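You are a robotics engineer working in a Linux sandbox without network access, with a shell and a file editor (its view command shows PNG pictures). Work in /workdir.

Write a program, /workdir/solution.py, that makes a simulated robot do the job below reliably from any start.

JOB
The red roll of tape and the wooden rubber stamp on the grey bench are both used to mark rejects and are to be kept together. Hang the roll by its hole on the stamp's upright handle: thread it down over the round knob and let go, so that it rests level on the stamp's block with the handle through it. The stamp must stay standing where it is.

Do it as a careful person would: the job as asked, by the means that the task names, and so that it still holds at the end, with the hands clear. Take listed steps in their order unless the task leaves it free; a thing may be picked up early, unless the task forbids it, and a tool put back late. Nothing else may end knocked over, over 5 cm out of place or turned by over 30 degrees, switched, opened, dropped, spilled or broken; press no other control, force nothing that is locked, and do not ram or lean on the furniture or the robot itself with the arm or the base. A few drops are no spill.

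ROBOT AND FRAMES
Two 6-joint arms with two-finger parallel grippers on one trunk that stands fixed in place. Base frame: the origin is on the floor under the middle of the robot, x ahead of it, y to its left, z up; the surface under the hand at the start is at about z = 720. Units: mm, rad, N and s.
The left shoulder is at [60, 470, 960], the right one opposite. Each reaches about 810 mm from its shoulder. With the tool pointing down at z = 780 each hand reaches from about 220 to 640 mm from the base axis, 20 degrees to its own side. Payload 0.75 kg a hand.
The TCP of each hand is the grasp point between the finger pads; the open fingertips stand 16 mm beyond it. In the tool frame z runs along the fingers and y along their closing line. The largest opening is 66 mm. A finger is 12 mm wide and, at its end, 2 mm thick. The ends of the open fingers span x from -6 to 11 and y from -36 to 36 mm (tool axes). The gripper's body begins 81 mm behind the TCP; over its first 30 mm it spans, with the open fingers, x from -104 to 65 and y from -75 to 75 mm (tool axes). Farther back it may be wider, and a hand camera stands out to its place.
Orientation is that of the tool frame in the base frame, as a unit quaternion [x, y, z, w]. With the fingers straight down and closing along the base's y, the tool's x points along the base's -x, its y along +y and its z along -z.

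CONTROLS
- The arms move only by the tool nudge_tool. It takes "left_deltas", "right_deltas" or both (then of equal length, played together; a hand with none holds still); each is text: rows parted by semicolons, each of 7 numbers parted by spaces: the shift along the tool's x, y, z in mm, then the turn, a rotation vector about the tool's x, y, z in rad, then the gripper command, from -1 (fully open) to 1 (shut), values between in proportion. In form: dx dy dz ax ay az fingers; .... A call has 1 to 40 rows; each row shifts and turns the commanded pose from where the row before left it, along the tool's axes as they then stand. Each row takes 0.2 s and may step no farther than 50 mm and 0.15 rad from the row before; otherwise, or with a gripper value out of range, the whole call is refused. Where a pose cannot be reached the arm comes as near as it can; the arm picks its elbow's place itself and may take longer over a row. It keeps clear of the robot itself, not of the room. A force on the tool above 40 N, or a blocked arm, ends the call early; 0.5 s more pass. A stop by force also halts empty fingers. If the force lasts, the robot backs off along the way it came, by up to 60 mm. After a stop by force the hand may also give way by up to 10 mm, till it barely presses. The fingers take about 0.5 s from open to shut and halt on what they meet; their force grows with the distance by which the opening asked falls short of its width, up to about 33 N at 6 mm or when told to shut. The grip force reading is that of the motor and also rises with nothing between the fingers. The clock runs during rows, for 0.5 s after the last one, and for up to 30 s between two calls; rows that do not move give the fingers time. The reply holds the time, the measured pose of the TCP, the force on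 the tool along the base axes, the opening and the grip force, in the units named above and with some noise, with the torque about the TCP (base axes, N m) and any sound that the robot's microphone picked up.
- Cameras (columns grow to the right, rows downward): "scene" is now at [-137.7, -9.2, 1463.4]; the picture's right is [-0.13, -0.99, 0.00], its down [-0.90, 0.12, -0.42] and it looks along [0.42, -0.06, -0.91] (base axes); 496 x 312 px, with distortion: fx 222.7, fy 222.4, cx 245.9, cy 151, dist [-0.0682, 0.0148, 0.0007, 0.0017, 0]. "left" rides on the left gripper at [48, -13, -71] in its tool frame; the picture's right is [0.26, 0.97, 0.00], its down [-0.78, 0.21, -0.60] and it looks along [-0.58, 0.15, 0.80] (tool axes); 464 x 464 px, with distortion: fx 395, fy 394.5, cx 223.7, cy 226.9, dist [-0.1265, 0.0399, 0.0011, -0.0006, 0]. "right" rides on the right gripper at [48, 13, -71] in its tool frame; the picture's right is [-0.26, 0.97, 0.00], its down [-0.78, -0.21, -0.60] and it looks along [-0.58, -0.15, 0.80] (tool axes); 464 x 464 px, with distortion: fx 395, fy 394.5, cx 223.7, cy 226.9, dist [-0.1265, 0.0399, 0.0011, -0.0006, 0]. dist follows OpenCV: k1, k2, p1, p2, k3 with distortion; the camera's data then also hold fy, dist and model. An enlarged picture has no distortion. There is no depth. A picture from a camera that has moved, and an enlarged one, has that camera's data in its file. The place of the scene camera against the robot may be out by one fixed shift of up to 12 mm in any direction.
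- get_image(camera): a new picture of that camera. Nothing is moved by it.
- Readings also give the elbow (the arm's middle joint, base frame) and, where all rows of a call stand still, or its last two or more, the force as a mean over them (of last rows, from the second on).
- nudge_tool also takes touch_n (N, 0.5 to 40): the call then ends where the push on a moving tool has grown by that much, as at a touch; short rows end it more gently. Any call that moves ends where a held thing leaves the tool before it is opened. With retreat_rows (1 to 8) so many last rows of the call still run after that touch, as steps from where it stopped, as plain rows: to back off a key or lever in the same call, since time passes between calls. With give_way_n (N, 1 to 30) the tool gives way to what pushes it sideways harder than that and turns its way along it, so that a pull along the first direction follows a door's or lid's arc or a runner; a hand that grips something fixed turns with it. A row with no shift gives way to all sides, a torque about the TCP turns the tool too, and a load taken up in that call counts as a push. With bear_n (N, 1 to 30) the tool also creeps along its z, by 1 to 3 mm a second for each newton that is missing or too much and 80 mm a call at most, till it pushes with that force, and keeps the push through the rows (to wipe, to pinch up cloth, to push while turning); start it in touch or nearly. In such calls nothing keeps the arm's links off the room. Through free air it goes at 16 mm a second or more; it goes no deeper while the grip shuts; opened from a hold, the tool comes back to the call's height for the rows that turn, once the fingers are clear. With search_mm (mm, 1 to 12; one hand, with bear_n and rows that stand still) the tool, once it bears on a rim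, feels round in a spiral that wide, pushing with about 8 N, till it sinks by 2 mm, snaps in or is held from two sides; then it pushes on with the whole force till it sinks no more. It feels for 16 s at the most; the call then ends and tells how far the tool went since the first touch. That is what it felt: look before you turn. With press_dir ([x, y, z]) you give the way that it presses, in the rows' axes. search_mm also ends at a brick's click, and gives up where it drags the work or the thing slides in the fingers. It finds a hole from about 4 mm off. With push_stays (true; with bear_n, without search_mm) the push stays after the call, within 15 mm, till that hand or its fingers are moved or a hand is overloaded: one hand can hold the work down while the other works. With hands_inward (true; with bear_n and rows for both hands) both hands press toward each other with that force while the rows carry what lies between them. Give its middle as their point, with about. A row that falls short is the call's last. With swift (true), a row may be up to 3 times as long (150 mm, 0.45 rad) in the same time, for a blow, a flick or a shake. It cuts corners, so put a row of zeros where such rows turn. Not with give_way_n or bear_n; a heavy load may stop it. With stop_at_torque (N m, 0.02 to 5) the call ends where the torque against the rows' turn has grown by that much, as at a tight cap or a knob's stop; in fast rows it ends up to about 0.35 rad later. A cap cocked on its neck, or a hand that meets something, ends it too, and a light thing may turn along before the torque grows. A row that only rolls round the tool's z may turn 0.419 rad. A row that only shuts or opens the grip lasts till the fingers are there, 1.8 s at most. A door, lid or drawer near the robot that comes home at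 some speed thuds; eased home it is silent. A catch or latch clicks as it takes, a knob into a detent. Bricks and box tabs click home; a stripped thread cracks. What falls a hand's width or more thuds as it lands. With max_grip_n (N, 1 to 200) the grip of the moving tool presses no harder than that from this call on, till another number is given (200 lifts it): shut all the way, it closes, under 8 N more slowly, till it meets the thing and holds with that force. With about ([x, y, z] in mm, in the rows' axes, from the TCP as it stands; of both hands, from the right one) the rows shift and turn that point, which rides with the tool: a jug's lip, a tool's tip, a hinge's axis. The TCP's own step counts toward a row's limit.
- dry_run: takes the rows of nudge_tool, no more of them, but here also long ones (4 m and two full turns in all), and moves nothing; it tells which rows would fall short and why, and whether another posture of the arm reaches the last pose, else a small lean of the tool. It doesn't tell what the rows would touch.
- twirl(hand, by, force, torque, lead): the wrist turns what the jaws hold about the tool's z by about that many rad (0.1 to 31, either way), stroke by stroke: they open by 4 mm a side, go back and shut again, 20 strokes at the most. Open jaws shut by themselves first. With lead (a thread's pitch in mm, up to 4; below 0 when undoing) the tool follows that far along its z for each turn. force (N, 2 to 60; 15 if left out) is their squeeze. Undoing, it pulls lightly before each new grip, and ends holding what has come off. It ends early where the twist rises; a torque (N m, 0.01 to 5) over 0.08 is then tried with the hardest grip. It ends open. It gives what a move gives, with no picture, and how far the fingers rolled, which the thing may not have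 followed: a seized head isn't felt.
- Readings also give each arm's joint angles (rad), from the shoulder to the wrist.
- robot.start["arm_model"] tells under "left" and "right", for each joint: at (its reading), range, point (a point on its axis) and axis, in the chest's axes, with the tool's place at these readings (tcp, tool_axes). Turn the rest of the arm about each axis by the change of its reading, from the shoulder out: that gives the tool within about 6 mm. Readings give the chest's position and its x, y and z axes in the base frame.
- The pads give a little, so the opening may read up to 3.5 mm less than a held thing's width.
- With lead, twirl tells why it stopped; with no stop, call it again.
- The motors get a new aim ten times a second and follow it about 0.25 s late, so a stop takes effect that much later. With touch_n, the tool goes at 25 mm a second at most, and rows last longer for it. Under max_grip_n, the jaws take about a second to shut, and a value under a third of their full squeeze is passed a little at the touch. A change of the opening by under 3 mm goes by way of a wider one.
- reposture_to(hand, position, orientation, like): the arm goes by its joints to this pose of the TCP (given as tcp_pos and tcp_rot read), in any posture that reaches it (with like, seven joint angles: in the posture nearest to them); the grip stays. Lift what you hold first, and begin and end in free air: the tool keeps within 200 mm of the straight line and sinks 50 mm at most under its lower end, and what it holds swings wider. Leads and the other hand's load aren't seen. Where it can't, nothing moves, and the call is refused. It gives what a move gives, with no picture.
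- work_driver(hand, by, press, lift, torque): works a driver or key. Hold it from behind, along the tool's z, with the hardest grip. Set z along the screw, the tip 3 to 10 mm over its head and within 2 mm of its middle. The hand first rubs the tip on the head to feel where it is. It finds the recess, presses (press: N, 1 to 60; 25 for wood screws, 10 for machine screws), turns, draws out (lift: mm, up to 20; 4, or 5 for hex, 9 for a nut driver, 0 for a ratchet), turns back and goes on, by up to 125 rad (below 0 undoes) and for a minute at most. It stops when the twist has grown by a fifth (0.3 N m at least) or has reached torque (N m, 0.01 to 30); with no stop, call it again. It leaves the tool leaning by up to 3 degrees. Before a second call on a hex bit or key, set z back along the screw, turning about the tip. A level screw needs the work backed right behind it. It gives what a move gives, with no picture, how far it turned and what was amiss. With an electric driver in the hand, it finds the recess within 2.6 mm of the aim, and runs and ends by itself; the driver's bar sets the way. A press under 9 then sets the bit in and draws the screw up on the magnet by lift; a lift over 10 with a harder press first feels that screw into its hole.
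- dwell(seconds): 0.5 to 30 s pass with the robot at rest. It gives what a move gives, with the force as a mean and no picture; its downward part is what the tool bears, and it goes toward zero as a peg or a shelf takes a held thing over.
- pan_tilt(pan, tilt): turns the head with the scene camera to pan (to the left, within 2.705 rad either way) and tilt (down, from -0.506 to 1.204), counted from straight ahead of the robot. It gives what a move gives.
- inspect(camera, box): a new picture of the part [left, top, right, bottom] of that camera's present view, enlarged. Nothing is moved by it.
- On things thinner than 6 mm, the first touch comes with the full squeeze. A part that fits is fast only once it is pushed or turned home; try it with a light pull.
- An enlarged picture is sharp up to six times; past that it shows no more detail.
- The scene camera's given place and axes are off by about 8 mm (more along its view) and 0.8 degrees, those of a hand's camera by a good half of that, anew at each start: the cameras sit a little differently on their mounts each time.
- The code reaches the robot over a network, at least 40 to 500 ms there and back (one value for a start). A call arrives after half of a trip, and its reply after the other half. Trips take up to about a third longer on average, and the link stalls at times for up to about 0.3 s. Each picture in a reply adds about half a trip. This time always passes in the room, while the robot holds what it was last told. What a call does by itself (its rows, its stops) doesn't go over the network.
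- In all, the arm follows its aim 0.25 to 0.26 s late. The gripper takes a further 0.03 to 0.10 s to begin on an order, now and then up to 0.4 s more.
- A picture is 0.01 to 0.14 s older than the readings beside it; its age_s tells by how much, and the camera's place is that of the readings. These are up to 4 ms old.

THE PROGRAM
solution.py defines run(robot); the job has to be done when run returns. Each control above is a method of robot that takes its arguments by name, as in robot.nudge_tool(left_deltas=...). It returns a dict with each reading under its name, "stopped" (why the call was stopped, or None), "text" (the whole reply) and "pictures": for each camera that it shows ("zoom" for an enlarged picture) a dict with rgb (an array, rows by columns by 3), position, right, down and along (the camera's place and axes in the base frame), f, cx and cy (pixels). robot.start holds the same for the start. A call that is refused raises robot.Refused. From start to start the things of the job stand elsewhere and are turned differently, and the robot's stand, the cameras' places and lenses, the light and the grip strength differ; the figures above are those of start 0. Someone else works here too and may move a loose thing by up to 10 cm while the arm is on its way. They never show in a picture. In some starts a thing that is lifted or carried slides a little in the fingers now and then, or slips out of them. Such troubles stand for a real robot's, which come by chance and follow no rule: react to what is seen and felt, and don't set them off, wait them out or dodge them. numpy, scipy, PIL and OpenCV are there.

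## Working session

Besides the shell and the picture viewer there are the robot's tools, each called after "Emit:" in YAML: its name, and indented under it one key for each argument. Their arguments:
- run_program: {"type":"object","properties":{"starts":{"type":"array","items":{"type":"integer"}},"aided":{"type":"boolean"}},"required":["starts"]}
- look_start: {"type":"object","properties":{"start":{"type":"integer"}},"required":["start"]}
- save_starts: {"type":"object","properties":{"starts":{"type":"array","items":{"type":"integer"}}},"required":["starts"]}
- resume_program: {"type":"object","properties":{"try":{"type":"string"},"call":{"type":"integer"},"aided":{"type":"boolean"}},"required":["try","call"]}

Start 0 reads:
clock: 0.0
left_tcp_pos: [286.0, 49.0, 1054.1]
left_tcp_rot: [0.001, 1.0, 0.006, -0.004]
left_contact_force: [-0.1, 0.4, -0.6]
left_ft_torque: [-0.03, -0.01, 0.01]
left_grip_width: 66.1
left_finger_force: 0.1
left_joint angles: [1.079, 0.452, 0.0, 0.951, 0.0, 1.752, 1.075]
left_elbow: [145.9, 305.6, 1201.9]
right_tcp_pos: [342.2, -240.6, 1049.1]
right_tcp_rot: [0.0, 1.0, -0.004, -0.005]
right_contact_force: [0.1, 0.3, 0.8]
right_ft_torque: [0.04, -0.02, 0.02]
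right_grip_width: 66.0
right_finger_force: 0.0
right_joint angles: [0.682, 0.023, 0.0, 1.581, 0.0, 1.55, 0.682]
right_elbow: [111.0, -429.8, 1258.2]
chest position: [0.1, 0.1, 960.1]
chest axes: [[1.0, -0.0002, 0.0], [0.0002, 1.0, 0.0], [0.0, 0.0, 1.0]]
head pan, tilt: [-0.133, 1.138]
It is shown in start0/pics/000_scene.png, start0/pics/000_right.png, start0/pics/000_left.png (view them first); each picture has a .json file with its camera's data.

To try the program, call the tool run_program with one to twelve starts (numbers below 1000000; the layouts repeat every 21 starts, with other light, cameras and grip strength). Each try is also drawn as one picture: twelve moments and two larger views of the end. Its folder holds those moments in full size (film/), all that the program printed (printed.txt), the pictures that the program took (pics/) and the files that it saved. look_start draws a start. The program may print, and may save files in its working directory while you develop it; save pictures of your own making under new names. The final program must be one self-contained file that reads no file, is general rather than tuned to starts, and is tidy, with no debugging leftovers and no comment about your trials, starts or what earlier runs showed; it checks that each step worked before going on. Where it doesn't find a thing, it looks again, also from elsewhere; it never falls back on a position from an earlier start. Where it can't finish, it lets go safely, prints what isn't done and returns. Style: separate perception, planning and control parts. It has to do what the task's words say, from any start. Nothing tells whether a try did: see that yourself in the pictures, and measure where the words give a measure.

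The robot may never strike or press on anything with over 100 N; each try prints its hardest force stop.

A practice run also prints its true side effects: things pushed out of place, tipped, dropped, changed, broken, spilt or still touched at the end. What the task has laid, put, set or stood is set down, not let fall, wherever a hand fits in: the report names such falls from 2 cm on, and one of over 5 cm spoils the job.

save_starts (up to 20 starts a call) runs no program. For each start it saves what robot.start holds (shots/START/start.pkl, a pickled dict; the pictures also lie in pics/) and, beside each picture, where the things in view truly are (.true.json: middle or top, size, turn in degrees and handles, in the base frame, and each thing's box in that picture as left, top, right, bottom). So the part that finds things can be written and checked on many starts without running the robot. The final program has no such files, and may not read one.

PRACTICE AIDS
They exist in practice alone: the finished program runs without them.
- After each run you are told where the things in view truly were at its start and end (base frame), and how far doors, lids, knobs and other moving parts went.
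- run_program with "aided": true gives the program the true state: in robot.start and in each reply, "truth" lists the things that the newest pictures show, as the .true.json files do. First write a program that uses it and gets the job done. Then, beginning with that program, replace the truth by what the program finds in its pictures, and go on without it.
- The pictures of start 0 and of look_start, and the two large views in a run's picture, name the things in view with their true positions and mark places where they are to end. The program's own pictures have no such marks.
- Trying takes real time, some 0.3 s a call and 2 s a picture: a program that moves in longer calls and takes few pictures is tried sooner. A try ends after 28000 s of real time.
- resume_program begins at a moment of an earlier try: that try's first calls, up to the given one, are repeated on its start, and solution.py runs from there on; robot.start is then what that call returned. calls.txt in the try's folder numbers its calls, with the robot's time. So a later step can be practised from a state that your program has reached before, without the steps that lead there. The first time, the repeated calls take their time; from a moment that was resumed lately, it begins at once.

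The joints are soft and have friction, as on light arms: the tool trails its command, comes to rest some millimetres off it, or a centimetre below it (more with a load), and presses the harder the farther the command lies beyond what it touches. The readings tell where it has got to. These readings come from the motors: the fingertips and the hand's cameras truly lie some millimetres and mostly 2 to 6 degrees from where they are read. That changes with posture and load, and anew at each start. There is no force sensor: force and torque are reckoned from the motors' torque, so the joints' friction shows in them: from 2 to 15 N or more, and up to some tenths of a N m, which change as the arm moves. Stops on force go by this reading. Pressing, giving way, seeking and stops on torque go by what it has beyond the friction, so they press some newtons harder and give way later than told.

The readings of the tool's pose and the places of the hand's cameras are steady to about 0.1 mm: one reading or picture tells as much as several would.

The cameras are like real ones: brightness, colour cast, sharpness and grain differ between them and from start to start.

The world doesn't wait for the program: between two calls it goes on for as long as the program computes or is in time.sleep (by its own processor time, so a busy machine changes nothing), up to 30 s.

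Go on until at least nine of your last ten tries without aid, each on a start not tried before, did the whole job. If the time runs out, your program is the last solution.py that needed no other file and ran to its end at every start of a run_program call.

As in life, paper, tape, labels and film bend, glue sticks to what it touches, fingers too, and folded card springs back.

```bash
cd /workdir; ls -laR . | head -50; cat start0/pics/*.json; nproc; free -g; python3 -c "import cv2, scipy, numpy; print(cv2.__version__, scipy.__version__, numpy.__version__)"; pip list 2>/dev/null
```

```text
.:
total 16
drwxr-xr-x  4 agent agent 4096 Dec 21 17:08 .
drwxr-xr-x 22 root  root  4096 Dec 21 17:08 ..
drwxr-xr-x  2 agent agent 4096 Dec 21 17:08 pics
drwxr-xr-x  3 agent agent 4096 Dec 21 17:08 start0

./pics:
total 8
drwxr-xr-x 2 agent agent 4096 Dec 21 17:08 .
drwxr-xr-x 4 agent agent 4096 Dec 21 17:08 ..

./start0:
total 12
drwxr-xr-x 3 agent agent 4096 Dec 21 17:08 .
drwxr-xr-x 4 agent agent 4096 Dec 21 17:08 ..
drwxr-xr-x 2 agent agent 4096 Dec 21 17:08 pics

./start0/pics:
total 724
drwxr-xr-x 2 agent agent   4096 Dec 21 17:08 .
drwxr-xr-x 3 agent agent   4096 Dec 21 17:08 ..
-rw-r--r-- 1 agent agent    273 Jan  1  1970 000_left.json
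-rw-r--r-- 1 agent agent 257434 Jan  1  1970 000_left.png
-rw-r--r-- 1 agent agent    276 Jan  1  1970 000_right.json
-rw-r--r-- 1 agent agent 245958 Jan  1  1970 000_right.png
-rw-r--r-- 1 agent agent    275 Jan  1  1970 000_scene.json
-rw-r--r-- 1 agent agent 211182 Jan  1  1970 000_scene.png
{"position": [238.3, 36.6, 1125.3], "right": [-0.2529, 0.9674, 0.0128], "down": [0.779, 0.1957, 0.5956], "along": [0.5737, 0.1607, -0.8032], "f": 395.0, "cx": 223.7, "cy": 226.9, "fy": 394.5, "dist": [-0.1265, 0.0399, 0.0011, -0.0006, 0], "model": "radial", "age_s": 0.036}{"position": [294.6, -226.8, 1119.9], "right": [0.258, 0.9661, -0.009], "down": [0.7788, -0.2025, 0.5936], "along": [0.5717, -0.1601, -0.8047], "f": 395.0, "cx": 223.7, "cy": 226.9, "fy": 394.5, "dist": [-0.1265, 0.0399, 0.0011, -0.0006, 0], "model": "radial", "age_s": 0.036}{"position": [-137.7, -9.2, 1463.4], "right": [-0.1326, -0.9912, 0.0], "down": [-0.8998, 0.1204, -0.4195], "along": [0.4158, -0.0556, -0.9078], "f": 222.7, "cx": 245.9, "cy": 151.0, "fy": 222.4, "dist": [-0.0682, 0.0148, 0.0007, 0.0017, 0], "model": "radial", "age_s": 0.024}2
               total        used        free      shared  buff/cache   available
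Mem:               3           0           3           0           0           3
Swap:              0           0           0
4.12.0 1.16.1 2.3.5
```

View /workdir/start0/pics/000_scene.png

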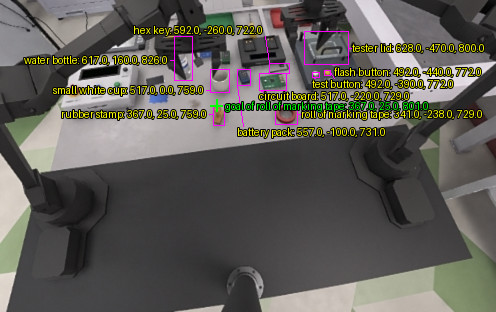

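View /workdir/start0/pics/000_right.png

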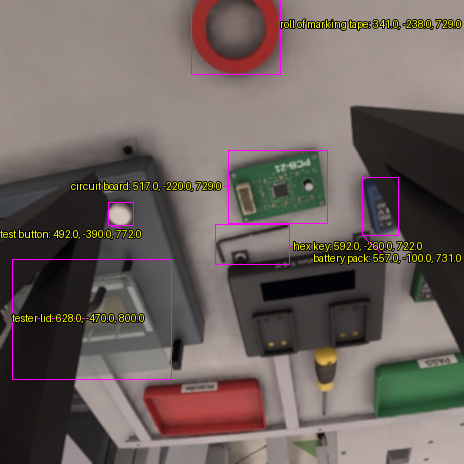

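View /workdir/start0/pics/000_left.png

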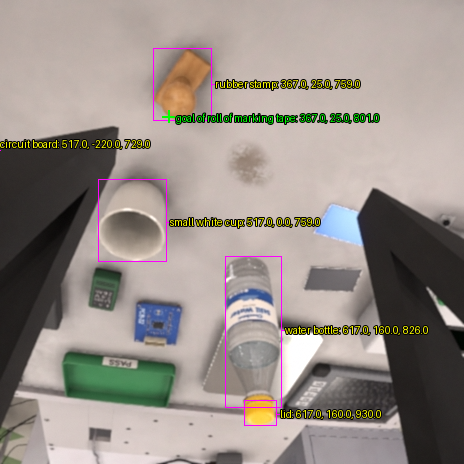

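Emit:
save_starts:
  starts: [0,1,2,3,4,5,6,7,8,9,10,11,12,13,14,15,16,17,18,19]

```text
shots/0: start.pkl, pics/000_scene.true.json, pics/000_right.true.json, pics/000_left.true.json
shots/1: start.pkl, pics/000_scene.true.json, pics/000_right.true.json, pics/000_left.true.json
shots/2: start.pkl, pics/000_scene.true.json, pics/000_right.true.json, pics/000_left.true.json
shots/3: start.pkl, pics/000_scene.true.json, pics/000_right.true.json, pics/000_left.true.json
shots/4: start.pkl, pics/000_scene.true.json, pics/000_right.true.json, pics/000_left.true.json
shots/5: start.pkl, pics/000_scene.true.json, pics/000_right.true.json, pics/000_left.true.json
shots/6: start.pkl, pics/000_scene.true.json, pics/000_right.true.json, pics/000_left.true.json
shots/7: start.pkl, pics/000_scene.true.json, pics/000_right.true.json, pics/000_left.true.json
shots/8: start.pkl, pics/000_scene.true.json, pics/000_right.true.json, pics/000_left.true.json
shots/9: start.pkl, pics/000_scene.true.json, pics/000_right.true.json, pics/000_left.true.json
shots/10: start.pkl, pics/000_scene.true.json, pics/000_right.true.json, pics/000_left.true.json
shots/11: start.pkl, pics/000_scene.true.json, pics/000_right.true.json, pics/000_left.true.json
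shots/12: start.pkl, pics/000_scene.true.json, pics/000_right.true.json, pics/000_left.true.json
shots/13: start.pkl, pics/000_scene.true.json, pics/000_right.true.json, pics/000_left.true.json
shots/14: start.pkl, pics/000_scene.true.json, pics/000_right.true.json, pics/000_left.true.json
shots/15: start.pkl, pics/000_scene.true.json, pics/000_right.true.json, pics/000_left.true.json
shots/16: start.pkl, pics/000_scene.true.json, pics/000_right.true.json, pics/000_left.true.json
shots/17: start.pkl, pics/000_scene.true.json, pics/000_right.true.json, pics/000_left.true.json
shots/18: start.pkl, pics/000_scene.true.json, pics/000_right.true.json, pics/000_left.true.json
shots/19: start.pkl, pics/000_scene.true.json, pics/000_right.true.json, pics/000_left.true.json
```

```bash
cd /workdir; ls -R shots/0; cat shots/0/pics/000_scene.true.json; echo; cat shots/0/pics/000_left.true.json; python3 - <<'E'
import pickle, numpy as np
s=pickle.load(open('shots/0/start.pkl','rb'))
for k,v in s.items():
    if k=='pictures':
        for c,p in v.items():
            print(c,{a:(b.shape if hasattr(b,'shape') else b) for a,b in p.items()})
    else: print(k,repr(v))
E
```

```text
shots/0:
pics
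start.pkl

shots/0/pics:
000_left.json
000_left.png
000_left.true.json
000_right.json
000_right.png
000_right.true.json
000_scene.json
000_scene.png
000_scene.true.json
{"time_s": 0.0, "things": [{"name": "roll of marking tape", "centre": [341.0, -238.0, 729.0], "size": [80.0, 80.0, 18.0], "yaw": 152.0, "tilt": 0, "foot_top_z": [720.0, 738.0], "box": [275, 105, 297, 124]}, {"name": "rubber stamp", "centre": [367.0, 25.0, 759.0], "size": [62.0, 32.0, 78.0], "yaw": 157.0, "tilt": 0, "foot_top_z": [720.0, 798.0], "handles": [[367.0, 25.0, 781.0]], "box": [213, 105, 224, 125]}, {"name": "test button", "centre": [492.0, -390.0, 772.0], "handles": [[492.0, -390.0, 777.0]], "moves": "slides", "axis": [0.0, 0.0, -1.0], "now": -0.0, "shut_open": [0.0, 4.0], "box": [312, 72, 319, 77]}, {"name": "circuit board", "centre": [517.0, -220.0, 729.0], "size": [100.0, 70.0, 19.0], "yaw": -86.0, "tilt": 0, "foot_top_z": [720.0, 738.0], "box": [259, 73, 286, 90]}, {"name": "lid", "centre": [617.0, 160.0, 930.0], "size": [32.0, 32.0, 13.0], "yaw": -70.0, "tilt": 0, "foot_top_z": [923.0, 936.0]}, {"name": "flash button", "centre": [492.0, -440.0, 772.0], "handles": [[492.0, -440.0, 777.0]], "moves": "slides", "axis": [0.0, 0.0, -1.0], "now": -0.0, "shut_open": [0.0, 4.0], "box": [324, 70, 330, 75]}, {"name": "small white cup", "centre": [517.0, 0.0, 759.0], "size": [72.0, 70.0, 78.0], "yaw": -90.0, "tilt": 0, "foot_top_z": [720.0, 798.0], "box": [210, 69, 229, 92]}, {"name": "hex key", "centre": [592.0, -260.0, 722.0], "size": [95.0, 36.0, 5.0], "yaw": -85.0, "tilt": 0, "foot_top_z": [720.0, 725.0], "handles": [[576.0, -252.0, 722.0]], "box": [269, 63, 289, 73]}, {"name": "battery pack", "centre": [557.0, -100.0, 731.0], "size": [38.0, 70.0, 22.0], "yaw": -80.0, "tilt": 0, "foot_top_z": [720.0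, 742.0], "box": [237, 69, 250, 85]}, {"name": "water bottle", "centre": [617.0, 160.0, 826.0], "size": [64.0, 64.0, 213.0], "yaw": -70.0, "tilt": 0, "foot_top_z": [720.0, 933.0], "box": [174, 36, 192, 80]}, {"name": "tester lid", "centre": [628.0, -470.0, 800.0], "handles": [[565.0, -470.0, 833.0]], "moves": "turns", "axis": [0.0, 1.0, 0.0], "pivot": [710.0, -470.0, 799.0], "now": -0.0, "shut_open": [0.0, 100.0], "box": [304, 31, 348, 64]}]}
{"time_s": 0.0, "things": [{"name": "roll of marking tape", "centre": [341.0, -238.0, 729.0], "size": [80.0, 80.0, 18.0], "yaw": 152.0, "tilt": 0, "foot_top_z": [720.0, 738.0]}, {"name": "rubber stamp", "centre": [367.0, 25.0, 759.0], "size": [62.0, 32.0, 78.0], "yaw": 157.0, "tilt": 0, "foot_top_z": [720.0, 798.0], "handles": [[367.0, 25.0, 781.0]], "box": [153, 48, 211, 120]}, {"name": "test button", "centre": [492.0, -390.0, 772.0], "handles": [[492.0, -390.0, 777.0]], "moves": "slides", "axis": [0.0, 0.0, -1.0], "now": -0.0, "shut_open": [0.0, 4.0]}, {"name": "circuit board", "centre": [517.0, -220.0, 729.0], "size": [100.0, 70.0, 19.0], "yaw": -86.0, "tilt": 0, "foot_top_z": [720.0, 738.0], "box": [-27, 142, -7, 151]}, {"name": "lid", "centre": [617.0, 160.0, 930.0], "size": [32.0, 32.0, 13.0], "yaw": -70.0, "tilt": 0, "foot_top_z": [923.0, 936.0], "box": [244, 400, 276, 425]}, {"name": "flash button", "centre": [492.0, -440.0, 772.0], "handles": [[492.0, -440.0, 777.0]], "moves": "slides", "axis": [0.0, 0.0, -1.0], "now": -0.0, "shut_open": [0.0, 4.0]}, {"name": "small white cup", "centre": [517.0, 0.0, 759.0], "size": [72.0, 70.0, 78.0], "yaw": -90.0, "tilt": 0, "foot_top_z": [720.0, 798.0], "box": [98, 179, 166, 261]}, {"name": "hex key", "centre": [592.0, -260.0, 722.0], "size": [95.0, 36.0, 5.0], "yaw": -85.0, "tilt": 0, "foot_top_z":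 [720.0, 725.0], "handles": [[576.0, -252.0, 722.0]]}, {"name": "battery pack", "centre": [557.0, -100.0, 731.0], "size": [38.0, 70.0, 22.0], "yaw": -80.0, "tilt": 0, "foot_top_z": [720.0, 742.0]}, {"name": "water bottle", "centre": [617.0, 160.0, 826.0], "size": [64.0, 64.0, 213.0], "yaw": -70.0, "tilt": 0, "foot_top_z": [720.0, 933.0], "box": [225, 256, 281, 407]}, {"name": "tester lid", "centre": [628.0, -470.0, 800.0], "handles": [[565.0, -470.0, 833.0]], "moves": "turns", "axis": [0.0, 1.0, 0.0], "pivot": [710.0, -470.0, 799.0], "now": -0.0, "shut_open": [0.0, 100.0]}]}stopped None
text 'clock: 0.0\nleft_tcp_pos: [286.0, 49.0, 1054.1]\nleft_tcp_rot: [0.001, 1.0, 0.006, -0.004]\nleft_contact_force: [-0.1, 0.4, -0.6]\nleft_ft_torque: [-0.03, -0.01, 0.01]\nleft_grip_width: 66.1\nleft_finger_force: 0.1\nleft_joint angles: [1.079, 0.452, 0.0, 0.951, 0.0, 1.752, 1.075]\nleft_elbow: [145.9, 305.6, 1201.9]\nright_tcp_pos: [342.2, -240.6, 1049.1]\nright_tcp_rot: [0.0, 1.0, -0.004, -0.005]\nright_contact_force: [0.1, 0.3, 0.8]\nright_ft_torque: [0.04, -0.02, 0.02]\nright_grip_width: 66.0\nright_finger_force: 0.0\nright_joint angles: [0.682, 0.023, 0.0, 1.581, 0.0, 1.55, 0.682]\nright_elbow: [111.0, -429.8, 1258.2]\nchest position: [0.1, 0.1, 960.1]\nchest axes: [[1.0, -0.0002, 0.0], [0.0002, 1.0, 0.0], [0.0, 0.0, 1.0]]\nhead pan, tilt: [-0.133, 1.138]'
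clock 0.0
left_tcp_pos [286.0, 49.0, 1054.1]
left_tcp_rot [0.001, 1.0, 0.006, -0.004]
left_contact_force [-0.1, 0.4, -0.6]
left_ft_torque [-0.03, -0.01, 0.01]
left_grip_width 66.1
left_finger_force 0.1
left_joint angles [1.079, 0.452, 0.0, 0.951, 0.0, 1.752, 1.075]
left_elbow [145.9, 305.6, 1201.9]
right_tcp_pos [342.2, -240.6, 1049.1]
right_tcp_rot [0.0, 1.0, -0.004, -0.005]
right_contact_force [0.1, 0.3, 0.8]
right_ft_torque [0.04, -0.02, 0.02]
right_grip_width 66.0
right_finger_force 0.0
right_joint angles [0.682, 0.023, 0.0, 1.581, 0.0, 1.55, 0.682]
right_elbow [111.0, -429.8, 1258.2]
chest position [0.1, 0.1, 960.1]
chest axes [[1.0, -0.0002, 0.0], [0.0002, 1.0, 0.0], [0.0, 0.0, 1.0]]
head pan, tilt [-0.133, 1.138]
scene {'position': (3,), 'right': (3,), 'down': (3,), 'along': (3,), 'f': 222.7, 'cx': 245.9, 'cy': 151.0, 'fy': 222.4, 'dist': (5,), 'model': 'radial', 'age_s': 0.024, 'rgb': (312, 496, 3)}
right {'position': (3,), 'right': (3,), 'down': (3,), 'along': (3,), 'f': 395.0, 'cx': 223.7, 'cy': 226.9, 'fy': 394.5, 'dist': (5,), 'model': 'radial', 'age_s': 0.036, 'rgb': (464, 464, 3)}
left {'position': (3,), 'right': (3,), 'down': (3,), 'along': (3,), 'f': 395.0, 'cx': 223.7, 'cy': 226.9, 'fy': 394.5, 'dist': (5,), 'model': 'radial', 'age_s': 0.036, 'rgb': (464, 464, 3)}
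arm_model {'left': {'at': [1.07809, 0.45239, 0.0, 0.95103, 0.00087, 1.75214, 1.07582], 'range': [[-3.05433, 3.05433], [-1.81514, 1.22173], [0.0, 0.0], [0.03491, 3.10669], [-3.05433, 3.05433], [-1.8326, 2.19911], [-3.05433, 3.05433]], 'point': [[60.0, 470.0, -48.0], [60.0, 470.0, 0.0], [60.0, 470.0, 0.0], [147.4, 307.3, 243.8], [240.6, 133.5, 277.1], [287.3, 46.6, 293.7], [286.5, 47.9, 189.0]], 'axis': [[0.0, 0.0, -1.0], [0.8811, 0.473, 0.0], [0.0, 0.0, 0.0], [0.8811, 0.473, 0.0], [-0.4664, 0.8688, -0.1666], [0.8812, 0.4728, -0.0008], [0.0074, -0.012, 0.9999]], 'slides': [False, False, False, False, False, False, False], 'tcp': [285.9, 49.0, 94.0], 'tool_axes': [[-1.0, 0.0017, 0.0066], [0.0017, 0.9999, 0.012], [-0.0066, 0.012, -0.9999]]}, 'right': {'at': [0.68312, 0.02251, 0.0, 1.58127, -0.00035, 1.54985, 0.68277], 'range': [[-3.05433, 3.05433], [-1.81514, 1.22173], [0.0, 0.0], [0.03491, 3.10669], [-3.05433, 3.05433], [-1.8326, 2.19911], [-3.05433, 3.05433]], 'point': [[60.0, -470.0, -48.1], [60.0, -470.0, 0.0], [60.0, -470.0, 0.0], [111.4, -428.2, 298.6], [266.4, -302.0, 292.0], [344.0, -238.9, 288.7], [343.0, -239.7, 183.9]], 'axis': [[0.0, 0.0, 1.0], [-0.6312, 0.7756, 0.0], [0.0, 0.0, 0.0], [-0.6312, 0.7756, 0.0], [0.7752, 0.6309, -0.033], [-0.6312, 0.7756, -0.0003], [-0.0092, -0.0079, -0.9999]], 'slides': [False, False, False, False, False, False, False], 'tcp': [342.2, -240.5, 89.0], 'tool_axes': [[-1.0, 0.0005, 0.0084], [0.0005, 1.0, -0.0079], [-0.0084, -0.0079, -0.9999]]}}
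```

Emit:
save_starts:
  starts: [20,21,22,23,24,25,26,27,28,29,30,31,32,33,34,35,36,37,38,39]

```text
shots/20: start.pkl, pics/000_scene.true.json, pics/000_right.true.json, pics/000_left.true.json
shots/21: start.pkl, pics/000_scene.true.json, pics/000_right.true.json, pics/000_left.true.json
shots/22: start.pkl, pics/000_scene.true.json, pics/000_right.true.json, pics/000_left.true.json
shots/23: start.pkl, pics/000_scene.true.json, pics/000_right.true.json, pics/000_left.true.json
shots/24: start.pkl, pics/000_scene.true.json, pics/000_right.true.json, pics/000_left.true.json
shots/25: start.pkl, pics/000_scene.true.json, pics/000_right.true.json, pics/000_left.true.json
shots/26: start.pkl, pics/000_scene.true.json, pics/000_right.true.json, pics/000_left.true.json
shots/27: start.pkl, pics/000_scene.true.json, pics/000_right.true.json, pics/000_left.true.json
shots/28: start.pkl, pics/000_scene.true.json, pics/000_right.true.json, pics/000_left.true.json
shots/29: start.pkl, pics/000_scene.true.json, pics/000_right.true.json, pics/000_left.true.json
shots/30: start.pkl, pics/000_scene.true.json, pics/000_right.true.json, pics/000_left.true.json
shots/31: start.pkl, pics/000_scene.true.json, pics/000_right.true.json, pics/000_left.true.json
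shots/32: start.pkl, pics/000_scene.true.json, pics/000_right.true.json, pics/000_left.true.json
shots/33: start.pkl, pics/000_scene.true.json, pics/000_right.true.json, pics/000_left.true.json
shots/34: start.pkl, pics/000_scene.true.json, pics/000_right.true.json, pics/000_left.true.json
shots/35: start.pkl, pics/000_scene.true.json, pics/000_right.true.json, pics/000_left.true.json
shots/36: start.pkl, pics/000_scene.true.json, pics/000_right.true.json, pics/000_left.true.json
shots/37: start.pkl, pics/000_scene.true.json, pics/000_right.true.json, pics/000_left.true.json
shots/38: start.pkl, pics/000_scene.true.json, pics/000_right.true.json, pics/000_left.true.json
shots/39: start.pkl, pics/000_scene.true.json, pics/000_right.true.json, pics/000_left.true.json
```

```bash
cd /workdir; python3 - <<'E'
import pickle, json, numpy as np, cv2
for i in range(40):
    s=pickle.load(open(f'shots/{i}/start.pkl','rb'))
    t=json.load(open(f'shots/{i}/pics/000_scene.true.json'))
    d={x['name']:x for x in t['things']}
    r=d.get('roll of marking tape'); st=d.get('rubber stamp')
    print(i, r['centre'],r['size'], st['centre'],st['size'],st['yaw'],st['handles'][0][2], 'L',s['left_tcp_pos'],'R',s['right_tcp_pos'], s['head pan, tilt'])
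for i in range(21):
    t=json.load(open(f'shots/{i}/pics/000_scene.true.json'))
    print(i,[(x['name'],x['centre']) for x in t['things'] if x['name'] not in('roll of marking tape','rubber stamp')])
for g in range(3):
    ims=[]
    for i in range(g*7,g*7+7):
        s=pickle.load(open(f'shots/{i}/start.pkl','rb'))
        p=s['pictures']
        sc=p['scene']['rgb']; sc=cv2.copyMakeBorder(sc,0,464-sc.shape[0],0,0,0)
        ims.append(cv2.resize(np.hstack([sc,p['left']['rgb'],p['right']['rgb']]),None,fx=.66,fy=.66,interpolation=cv2.INTER_AREA))
    ims.append(ims[0]*0)
    cv2.imwrite(f'pics/m{g}.png',np.hstack([np.vstack(ims[:4]),np.vstack(ims[4:])])[...,::-1])
E
```

```text
0 [341.0, -238.0, 729.0] [80.0, 80.0, 18.0] [367.0, 25.0, 759.0] [62.0, 32.0, 78.0] 157.0 781.0 L [286.0, 49.0, 1054.1] R [342.2, -240.6, 1049.1] [-0.133, 1.138]
1 [326.0, -140.0, 729.0] [80.0, 80.0, 18.0] [314.0, -1.0, 759.0] [62.0, 32.0, 78.0] -106.0 781.0 L [285.5, 51.5, 1041.2] R [369.5, -301.7, 1029.1] [-0.141, 1.08]
2 [373.0, -54.0, 729.0] [80.0, 80.0, 18.0] [396.0, 122.0, 759.0] [62.0, 32.0, 78.0] -27.0 781.0 L [350.8, 228.3, 1015.8] R [388.3, -156.7, 983.0] [0.204, 0.829]
3 [343.0, -173.0, 729.0] [80.0, 80.0, 18.0] [357.0, 215.0, 759.0] [62.0, 32.0, 78.0] -57.0 781.0 L [326.4, 138.1, 1034.8] R [339.0, -100.6, 983.6] [0.079, 0.972]
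4 [412.0, -255.0, 729.0] [80.0, 80.0, 18.0] [457.0, 82.0, 759.0] [62.0, 32.0, 78.0] -31.0 781.0 L [342.6, 91.2, 1015.2] R [307.6, -176.4, 1105.7] [-0.223, 1.059]
5 [237.0, -131.0, 729.0] [80.0, 80.0, 18.0] [307.0, 89.0, 759.0] [62.0, 32.0, 78.0] -119.0 781.0 L [266.5, 115.4, 1080.5] R [315.6, -160.7, 1060.3] [-0.04, 1.157]
6 [387.0, -22.0, 729.0] [80.0, 80.0, 18.0] [288.0, 145.0, 759.0] [62.0, 32.0, 78.0] -73.0 781.0 L [410.2, 221.4, 983.8] R [343.2, -85.8, 1025.7] [-0.04, 0.979]
7 [317.0, -187.0, 729.0] [80.0, 80.0, 18.0] [273.0, 80.0, 759.0] [62.0, 32.0, 78.0] 1.0 781.0 L [350.2, 52.9, 1017.1] R [337.2, -247.6, 1031.9] [-0.37, 1.091]
8 [248.0, -205.0, 729.0] [80.0, 80.0, 18.0] [333.0, 123.0, 759.0] [62.0, 32.0, 78.0] 61.0 781.0 L [348.7, 64.0, 1019.4] R [358.6, -215.6, 1059.9] [0.0, 1.169]
9 [303.0, -152.0, 729.0] [80.0, 80.0, 18.0] [404.0, 98.0, 759.0] [62.0, 32.0, 78.0] 49.0 781.0 L [322.2, 147.3, 1047.6] R [352.5, -225.0, 1040.1] [0.349, 1.131]
10 [329.0, -176.0, 729.0] [80.0, 80.0, 18.0] [273.0, 81.0, 759.0] [62.0, 32.0, 78.0] -124.0 781.0 L [335.5, 111.5, 982.9] R [359.8, -212.7, 1037.4] [0.021, 1.08]
11 [316.0, -133.0, 729.0] [80.0, 80.0, 18.0] [435.0, 118.0, 759.0] [62.0, 32.0, 78.0] -178.0 781.0 L [316.8, 158.4, 1074.8] R [329.2, -130.2, 1026.6] [0.253, 0.881]
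12 [267.0, -228.0, 729.0] [80.0, 80.0, 18.0] [330.0, 3.0, 759.0] [62.0, 32.0, 78.0] 143.0 781.0 L [353.9, 5.1, 981.6] R [307.7, -322.9, 1042.2] [-0.218, 1.194]
13 [461.0, -80.0, 729.0] [80.0, 80.0, 18.0] [414.0, 83.0, 759.0] [62.0, 32.0, 78.0] 24.0 781.0 L [336.5, 109.5, 982.7] R [331.9, -122.7, 1037.8] [0.009, 0.728]
14 [337.0, -162.0, 729.0] [80.0, 80.0, 18.0] [381.0, -19.0, 759.0] [62.0, 32.0, 78.0] 48.0 781.0 L [353.0, 24.5, 982.1] R [400.1, -341.5, 1036.3] [-0.223, 1.131]
15 [287.0, -55.0, 729.0] [80.0, 80.0, 18.0] [397.0, 187.0, 759.0] [62.0, 32.0, 78.0] 63.0 781.0 L [362.5, 208.5, 1009.0] R [349.5, -53.7, 982.8] [0.541, 1.169]
16 [334.0, -87.0, 729.0] [80.0, 80.0, 18.0] [350.0, 140.0, 759.0] [62.0, 32.0, 78.0] -36.0 781.0 L [366.1, 202.3, 1033.3] R [275.1, -92.4, 1067.3] [-0.33, 0.859]
17 [437.0, -169.0, 729.0] [80.0, 80.0, 18.0] [359.0, 150.0, 759.0] [62.0, 32.0, 78.0] 114.0 781.0 L [375.1, 184.9, 984.4] R [314.1, -163.2, 1040.3] [-0.014, 0.976]
18 [299.0, -46.0, 729.0] [80.0, 80.0, 18.0] [436.0, 6.0, 759.0] [62.0, 32.0, 78.0] -93.0 781.0 L [338.5, 101.9, 983.6] R [393.9, -245.2, 1014.9] [0.463, 0.939]
19 [369.0, -122.0, 729.0] [80.0, 80.0, 18.0] [423.0, 67.0, 759.0] [62.0, 32.0, 78.0] 164.0 781.0 L [277.5, 85.2, 1065.3] R [370.3, -194.0, 1036.6] [-0.408, 0.782]
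20 [295.0, -200.0, 729.0] [80.0, 80.0, 18.0] [416.0, 88.0, 759.0] [62.0, 32.0, 78.0] -73.0 781.0 L [349.9, 54.5, 1015.7] R [426.7, -273.8, 1031.0] [-0.086, 1.169]
21 [341.0, -238.0, 729.0] [80.0, 80.0, 18.0] [367.0, 25.0, 759.0] [62.0, 32.0, 78.0] 157.0 781.0 L [353.3, 6.4, 981.4] R [380.8, -286.6, 1017.3] [0.169, 1.126]
22 [326.0, -140.0, 729.0] [80.0, 80.0, 18.0] [314.0, -1.0, 759.0] [62.0, 32.0, 78.0] -106.0 781.0 L [340.6, 95.6, 982.2] R [344.7, -237.2, 1052.4] [-0.38, 0.939]
23 [373.0, -54.0, 729.0] [80.0, 80.0, 18.0] [396.0, 122.0, 759.0] [62.0, 32.0, 78.0] -27.0 781.0 L [299.3, 190.5, 1084.0] R [334.1, -118.0, 1035.7] [-0.386, 0.852]
24 [343.0, -173.0, 729.0] [80.0, 80.0, 18.0] [357.0, 215.0, 759.0] [62.0, 32.0, 78.0] -57.0 781.0 L [311.1, 170.2, 1102.6] R [342.8, -87.7, 1040.3] [0.108, 0.86]
25 [412.0, -255.0, 729.0] [80.0, 80.0, 18.0] [457.0, 82.0, 759.0] [62.0, 32.0, 78.0] -31.0 781.0 L [351.3, 46.8, 1030.2] R [358.0, -216.5, 1026.6] [-0.099, 0.82]
26 [237.0, -131.0, 729.0] [80.0, 80.0, 18.0] [307.0, 89.0, 759.0] [62.0, 32.0, 78.0] -119.0 781.0 L [343.8, 84.1, 1013.5] R [314.0, -164.1, 1106.8] [0.255, 1.054]
27 [387.0, -22.0, 729.0] [80.0, 80.0, 18.0] [288.0, 145.0, 759.0] [62.0, 32.0, 78.0] -72.0 781.0 L [368.2, 292.5, 1085.4] R [279.9, -74.9, 1054.0] [0.469, 1.194]
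28 [317.0, -187.0, 729.0] [80.0, 80.0, 18.0] [273.0, 80.0, 759.0] [62.0, 32.0, 78.0] 1.0 781.0 L [346.7, 73.4, 1021.5] R [430.9, -341.2, 1068.2] [0.185, 1.201]
29 [248.0, -205.0, 729.0] [80.0, 80.0, 18.0] [333.0, 123.0, 759.0] [62.0, 32.0, 78.0] 61.0 781.0 L [343.2, 87.8, 1029.0] R [346.2, -235.3, 1075.3] [-0.171, 1.173]
30 [303.0, -152.0, 729.0] [80.0, 80.0, 18.0] [404.0, 98.0, 759.0] [62.0, 32.0, 78.0] 49.0 781.0 L [322.6, 146.4, 1052.1] R [351.0, -227.5, 1084.1] [-0.115, 1.15]
31 [329.0, -176.0, 729.0] [80.0, 80.0, 18.0] [273.0, 81.0, 759.0] [62.0, 32.0, 78.0] -124.0 781.0 L [284.6, 55.0, 1059.2] R [394.9, -222.3, 1035.2] [-0.442, 1.201]
32 [316.0, -133.0, 729.0] [80.0, 80.0, 18.0] [435.0, 118.0, 759.0] [62.0, 32.0, 78.0] -178.0 781.0 L [278.5, 82.1, 1064.2] R [368.3, -198.3, 1034.6] [-0.394, 0.82]
33 [267.0, -228.0, 729.0] [80.0, 80.0, 18.0] [330.0, 3.0, 759.0] [62.0, 32.0, 78.0] 143.0 781.0 L [351.7, 39.6, 1006.1] R [328.6, -259.5, 1088.1] [-0.517, 0.995]
34 [461.0, -80.0, 729.0] [80.0, 80.0, 18.0] [414.0, 83.0, 759.0] [62.0, 32.0, 78.0] 24.0 781.0 L [314.1, 163.9, 1082.1] R [269.5, -106.4, 1089.3] [0.283, 0.929]
35 [337.0, -162.0, 729.0] [80.0, 80.0, 18.0] [381.0, -19.0, 759.0] [62.0, 32.0, 78.0] 48.0 781.0 L [348.7, 58.2, 982.5] R [352.8, -293.9, 1097.0] [-0.335, 0.857]
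36 [287.0, -55.0, 729.0] [80.0, 80.0, 18.0] [397.0, 187.0, 759.0] [62.0, 32.0, 78.0] 63.0 781.0 L [367.6, 280.4, 1103.8] R [348.4, -61.7, 982.7] [0.559, 1.03]
37 [334.0, -87.0, 729.0] [80.0, 80.0, 18.0] [350.0, 140.0, 759.0] [62.0, 32.0, 78.0] -36.0 781.0 L [376.1, 183.6, 1016.4] R [268.7, -109.4, 1088.9] [0.12, 1.063]
38 [437.0, -169.0, 729.0] [80.0, 80.0, 18.0] [359.0, 150.0, 759.0] [62.0, 32.0, 78.0] 114.0 781.0 L [336.2, 111.7, 1037.5] R [323.0, -144.8, 1006.0] [0.15, 0.799]
39 [299.0, -46.0, 729.0] [80.0, 80.0, 18.0] [436.0, 6.0, 759.0] [62.0, 32.0, 78.0] -93.0 781.0 L [331.6, 123.0, 984.1] R [330.1, -126.8, 984.1] [-0.407, 1.093]
0 [('test button', [492.0, -390.0, 772.0]), ('circuit board', [517.0, -220.0, 729.0]), ('lid', [617.0, 160.0, 930.0]), ('flash button', [492.0, -440.0, 772.0]), ('small white cup', [517.0, 0.0, 759.0]), ('hex key', [592.0, -260.0, 722.0]), ('battery pack', [557.0, -100.0, 731.0]), ('water bottle', [617.0, 160.0, 826.0]), ('tester lid', [628.0, -470.0, 800.0])]
1 [('test button', [492.0, -340.0, 772.0]), ('flash button', [492.0, -390.0, 772.0]), ('circuit board', [514.0, -170.0, 729.0]), ('tester lid clamp', [571.0, -518.0, 817.0]), ('tester lid', [628.0, -420.0, 800.0]), ('small white cup', [514.0, 50.0, 759.0]), ('lid', [614.0, 210.0, 930.0]), ('hex key', [589.0, -210.0, 722.0]), ('sprung pin bed', [630.0, -420.0, 768.0]), ('battery pack', [554.0, -50.0, 731.0]), ('water bottle', [614.0, 210.0, 826.0])]
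2 [('lid', [580.0, 178.0, 930.0]), ('circuit board', [480.0, -202.0, 729.0]), ('battery pack', [520.0, -82.0, 731.0]), ('small white cup', [480.0, 18.0, 759.0]), ('test button', [492.0, -340.0, 772.0]), ('water bottle', [580.0, 178.0, 826.0]), ('hex key', [555.0, -242.0, 722.0]), ('aluminium plate', [470.0, 288.0, 721.0]), ('flash button', [492.0, -390.0, 772.0]), ('aluminium plate', [570.0, 308.0, 721.0]), ('battery pack', [650.0, -17.0, 731.0]), ('inspect button', [550.0, 470.0, 787.0]), ('tester lid', [628.0, -420.0, 800.0]), ('reset button', [630.0, 445.0, 787.0])]
3 [('circuit board', [521.0, -120.0, 729.0]), ('test button', [492.0, -290.0, 772.0]), ('lid', [621.0, 260.0, 930.0]), ('small white cup', [521.0, 100.0, 759.0]), ('battery pack', [561.0, 0.0, 731.0]), ('flash button', [492.0, -340.0, 772.0]), ('hex key', [596.0, -160.0, 722.0]), ('water bottle', [621.0, 260.0, 826.0]), ('aluminium plate', [511.0, 370.0, 721.0]), ('tester lid', [628.0, -370.0, 800.0])]
4 [('lid', [693.0, 160.0, 930.0]), ('small white cup', [593.0, 0.0, 759.0]), ('water bottle', [693.0, 160.0, 826.0]), ('aluminium plate', [583.0, 270.0, 721.0]), ('battery pack', [633.0, -100.0, 731.0])]
5 [('lid', [609.0, 210.0, 930.0]), ('test button', [492.0, -340.0, 772.0]), ('circuit board', [509.0, -170.0, 729.0]), ('flash button', [492.0, -390.0, 772.0]), ('small white cup', [509.0, 50.0, 759.0]), ('battery pack', [549.0, -50.0, 731.0]), ('hex key', [584.0, -210.0, 722.0]), ('water bottle', [609.0, 210.0, 826.0])]
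6 [('lid', [621.0, 260.0, 930.0]), ('water bottle', [621.0, 260.0, 826.0]), ('small white cup', [521.0, 100.0, 759.0]), ('aluminium plate', [511.0, 370.0, 721.0]), ('circuit board', [521.0, -120.0, 729.0]), ('test button', [492.0, -290.0, 772.0]), ('battery pack', [561.0, 0.0, 731.0]), ('aluminium plate', [611.0, 390.0, 721.0]), ('inspect button', [550.0, 520.0, 787.0]), ('flash button', [492.0, -340.0, 772.0]), ('hex key', [596.0, -160.0, 722.0]), ('reset button', [630.0, 495.0, 787.0]), ('battery pack', [691.0, 65.0, 731.0]), ('circuit board', [761.0, 150.0, 729.0])]
7 [('lid', [538.0, 210.0, 930.0]), ('small white cup', [438.0, 50.0, 759.0]), ('test button', [492.0, -340.0, 772.0]), ('water bottle', [538.0, 210.0, 826.0]), ('circuit board', [438.0, -170.0, 729.0]), ('battery pack', [478.0, -50.0, 731.0]), ('flash button', [492.0, -390.0, 772.0]), ('hex key', [513.0, -210.0, 722.0]), ('battery pack', [608.0, 15.0, 731.0]), ('aluminium plate', [428.0, 320.0, 721.0]), ('tester lid', [628.0, -420.0, 800.0]), ('tester lid clamp', [571.0, -518.0, 817.0]), ('sprung pin bed', [630.0, -420.0, 768.0]), ('circuit board', [678.0, 100.0, 729.0])]
8 [('lid', [543.0, 210.0, 930.0]), ('small white cup', [443.0, 50.0, 759.0]), ('water bottle', [543.0, 210.0, 826.0]), ('battery pack', [483.0, -50.0, 731.0]), ('test button', [492.0, -340.0, 772.0]), ('circuit board', [443.0, -170.0, 729.0]), ('flash button', [492.0, -390.0, 772.0]), ('hex key', [518.0, -210.0, 722.0]), ('battery pack', [613.0, 15.0, 731.0]), ('aluminium plate', [433.0, 320.0, 721.0]), ('tester lid', [628.0, -420.0, 800.0]), ('tester lid clamp', [571.0, -518.0, 817.0]), ('aluminium plate', [533.0, 340.0, 721.0]), ('sprung pin bed', [630.0, -420.0, 768.0])]
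9 [('test button', [542.0, -340.0, 772.0]), ('flash button', [542.0, -390.0, 772.0]), ('lid', [672.0, 210.0, 930.0]), ('circuit board', [572.0, -170.0, 729.0]), ('small white cup', [572.0, 50.0, 759.0]), ('hex key', [647.0, -210.0, 722.0]), ('water bottle', [672.0, 210.0, 826.0]), ('battery pack', [612.0, -50.0, 731.0]), ('aluminium plate', [562.0, 320.0, 721.0])]
10 [('small white cup', [522.0, 100.0, 759.0]), ('test button', [492.0, -290.0, 772.0]), ('flash button', [492.0, -340.0, 772.0]), ('lid', [622.0, 260.0, 930.0]), ('battery pack', [562.0, 0.0, 731.0]), ('circuit board', [522.0, -120.0, 729.0]), ('water bottle', [622.0, 260.0, 826.0]), ('tester lid', [628.0, -370.0, 800.0]), ('hex key', [597.0, -160.0, 722.0]), ('tester lid clamp', [571.0, -468.0, 817.0]), ('sprung pin bed', [630.0, -370.0, 768.0]), ('aluminium plate', [512.0, 370.0, 721.0]), ('battery pack', [692.0, 65.0, 731.0])]
11 [('lid', [657.0, 160.0, 930.0]), ('small white cup', [557.0, 0.0, 759.0]), ('circuit board', [557.0, -220.0, 729.0]), ('battery pack', [597.0, -100.0, 731.0]), ('test button', [542.0, -390.0, 772.0]), ('water bottle', [657.0, 160.0, 826.0]), ('aluminium plate', [547.0, 270.0, 721.0]), ('hex key', [632.0, -260.0, 722.0])]
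12 [('small white cup', [454.0, 0.0, 759.0]), ('lid', [554.0, 160.0, 930.0]), ('battery pack', [494.0, -100.0, 731.0]), ('water bottle', [554.0, 160.0, 826.0]), ('test button', [442.0, -390.0, 772.0]), ('flash button', [442.0, -440.0, 772.0]), ('circuit board', [454.0, -220.0, 729.0]), ('battery pack', [624.0, -35.0, 731.0]), ('aluminium plate', [444.0, 270.0, 721.0]), ('hex key', [529.0, -260.0, 722.0]), ('tester lid', [578.0, -470.0, 800.0]), ('tester lid clamp', [521.0, -568.0, 817.0]), ('sprung pin bed', [580.0, -470.0, 768.0]), ('aluminium plate', [544.0, 290.0, 721.0])]
13 [('small white cup', [668.0, 100.0, 759.0]), ('test button', [642.0, -290.0, 772.0])]
14 [('small white cup', [515.0, 0.0, 759.0]), ('test button', [492.0, -390.0, 772.0]), ('lid', [615.0, 160.0, 930.0]), ('flash button', [492.0, -440.0, 772.0]), ('water bottle', [615.0, 160.0, 826.0]), ('battery pack', [555.0, -100.0, 731.0]), ('circuit board', [515.0, -220.0, 729.0]), ('tester lid', [628.0, -470.0, 800.0]), ('tester lid clamp', [571.0, -568.0, 817.0]), ('hex key', [590.0, -260.0, 722.0]), ('sprung pin bed', [630.0, -470.0, 768.0]), ('aluminium plate', [505.0, 270.0, 721.0]), ('battery pack', [685.0, -35.0, 731.0]), ('aluminium plate', [605.0, 290.0, 721.0])]
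15 [('lid', [603.0, 210.0, 930.0]), ('small white cup', [503.0, 50.0, 759.0]), ('water bottle', [603.0, 210.0, 826.0]), ('battery pack', [543.0, -50.0, 731.0]), ('circuit board', [503.0, -170.0, 729.0]), ('aluminium plate', [493.0, 320.0, 721.0]), ('hex key', [578.0, -210.0, 722.0]), ('aluminium plate', [593.0, 340.0, 721.0]), ('test button', [542.0, -340.0, 772.0]), ('inspect button', [600.0, 470.0, 787.0]), ('battery pack', [673.0, 15.0, 731.0]), ('flash button', [542.0, -390.0, 772.0])]
16 [('lid', [669.0, 210.0, 930.0]), ('small white cup', [569.0, 50.0, 759.0]), ('water bottle', [669.0, 210.0, 826.0]), ('aluminium plate', [559.0, 320.0, 721.0]), ('inspect button', [600.0, 470.0, 787.0])]
17 [('lid', [660.0, 210.0, 930.0]), ('small white cup', [560.0, 50.0, 759.0]), ('water bottle', [660.0, 210.0, 826.0]), ('aluminium plate', [550.0, 320.0, 721.0]), ('circuit board', [560.0, -170.0, 729.0]), ('test button', [542.0, -340.0, 772.0]), ('battery pack', [600.0, -50.0, 731.0]), ('aluminium plate', [650.0, 340.0, 721.0]), ('inspect button', [600.0, 470.0, 787.0]), ('flash button', [542.0, -390.0, 772.0]), ('reset button', [680.0, 445.0, 787.0])]
18 [('small white cup', [480.0, 100.0, 759.0]), ('test button', [542.0, -290.0, 772.0]), ('lid', [580.0, 260.0, 930.0]), ('flash button', [542.0, -340.0, 772.0]), ('circuit board', [480.0, -120.0, 729.0]), ('battery pack', [520.0, 0.0, 731.0]), ('water bottle', [580.0, 260.0, 826.0]), ('hex key', [555.0, -160.0, 722.0]), ('tester lid clamp', [621.0, -468.0, 817.0]), ('tester lid', [678.0, -370.0, 800.0]), ('aluminium plate', [470.0, 370.0, 721.0]), ('sprung pin bed', [680.0, -370.0, 768.0]), ('battery pack', [650.0, 65.0, 731.0])]
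19 [('small white cup', [607.0, -50.0, 759.0]), ('circuit board', [607.0, -270.0, 729.0]), ('battery pack', [647.0, -150.0, 731.0]), ('test button', [592.0, -440.0, 772.0])]
20 [('test button', [542.0, -340.0, 772.0]), ('small white cup', [493.0, 50.0, 759.0]), ('lid', [593.0, 210.0, 930.0]), ('flash button', [542.0, -390.0, 772.0]), ('circuit board', [493.0, -170.0, 729.0]), ('hex key', [568.0, -210.0, 722.0]), ('battery pack', [533.0, -50.0, 731.0]), ('water bottle', [593.0, 210.0, 826.0]), ('tester lid', [678.0, -420.0, 800.0]), ('tester lid clamp', [621.0, -518.0, 817.0]), ('sprung pin bed', [680.0, -420.0, 768.0]), ('aluminium plate', [483.0, 320.0, 721.0]), ('battery pack', [663.0, 15.0, 731.0])]
```

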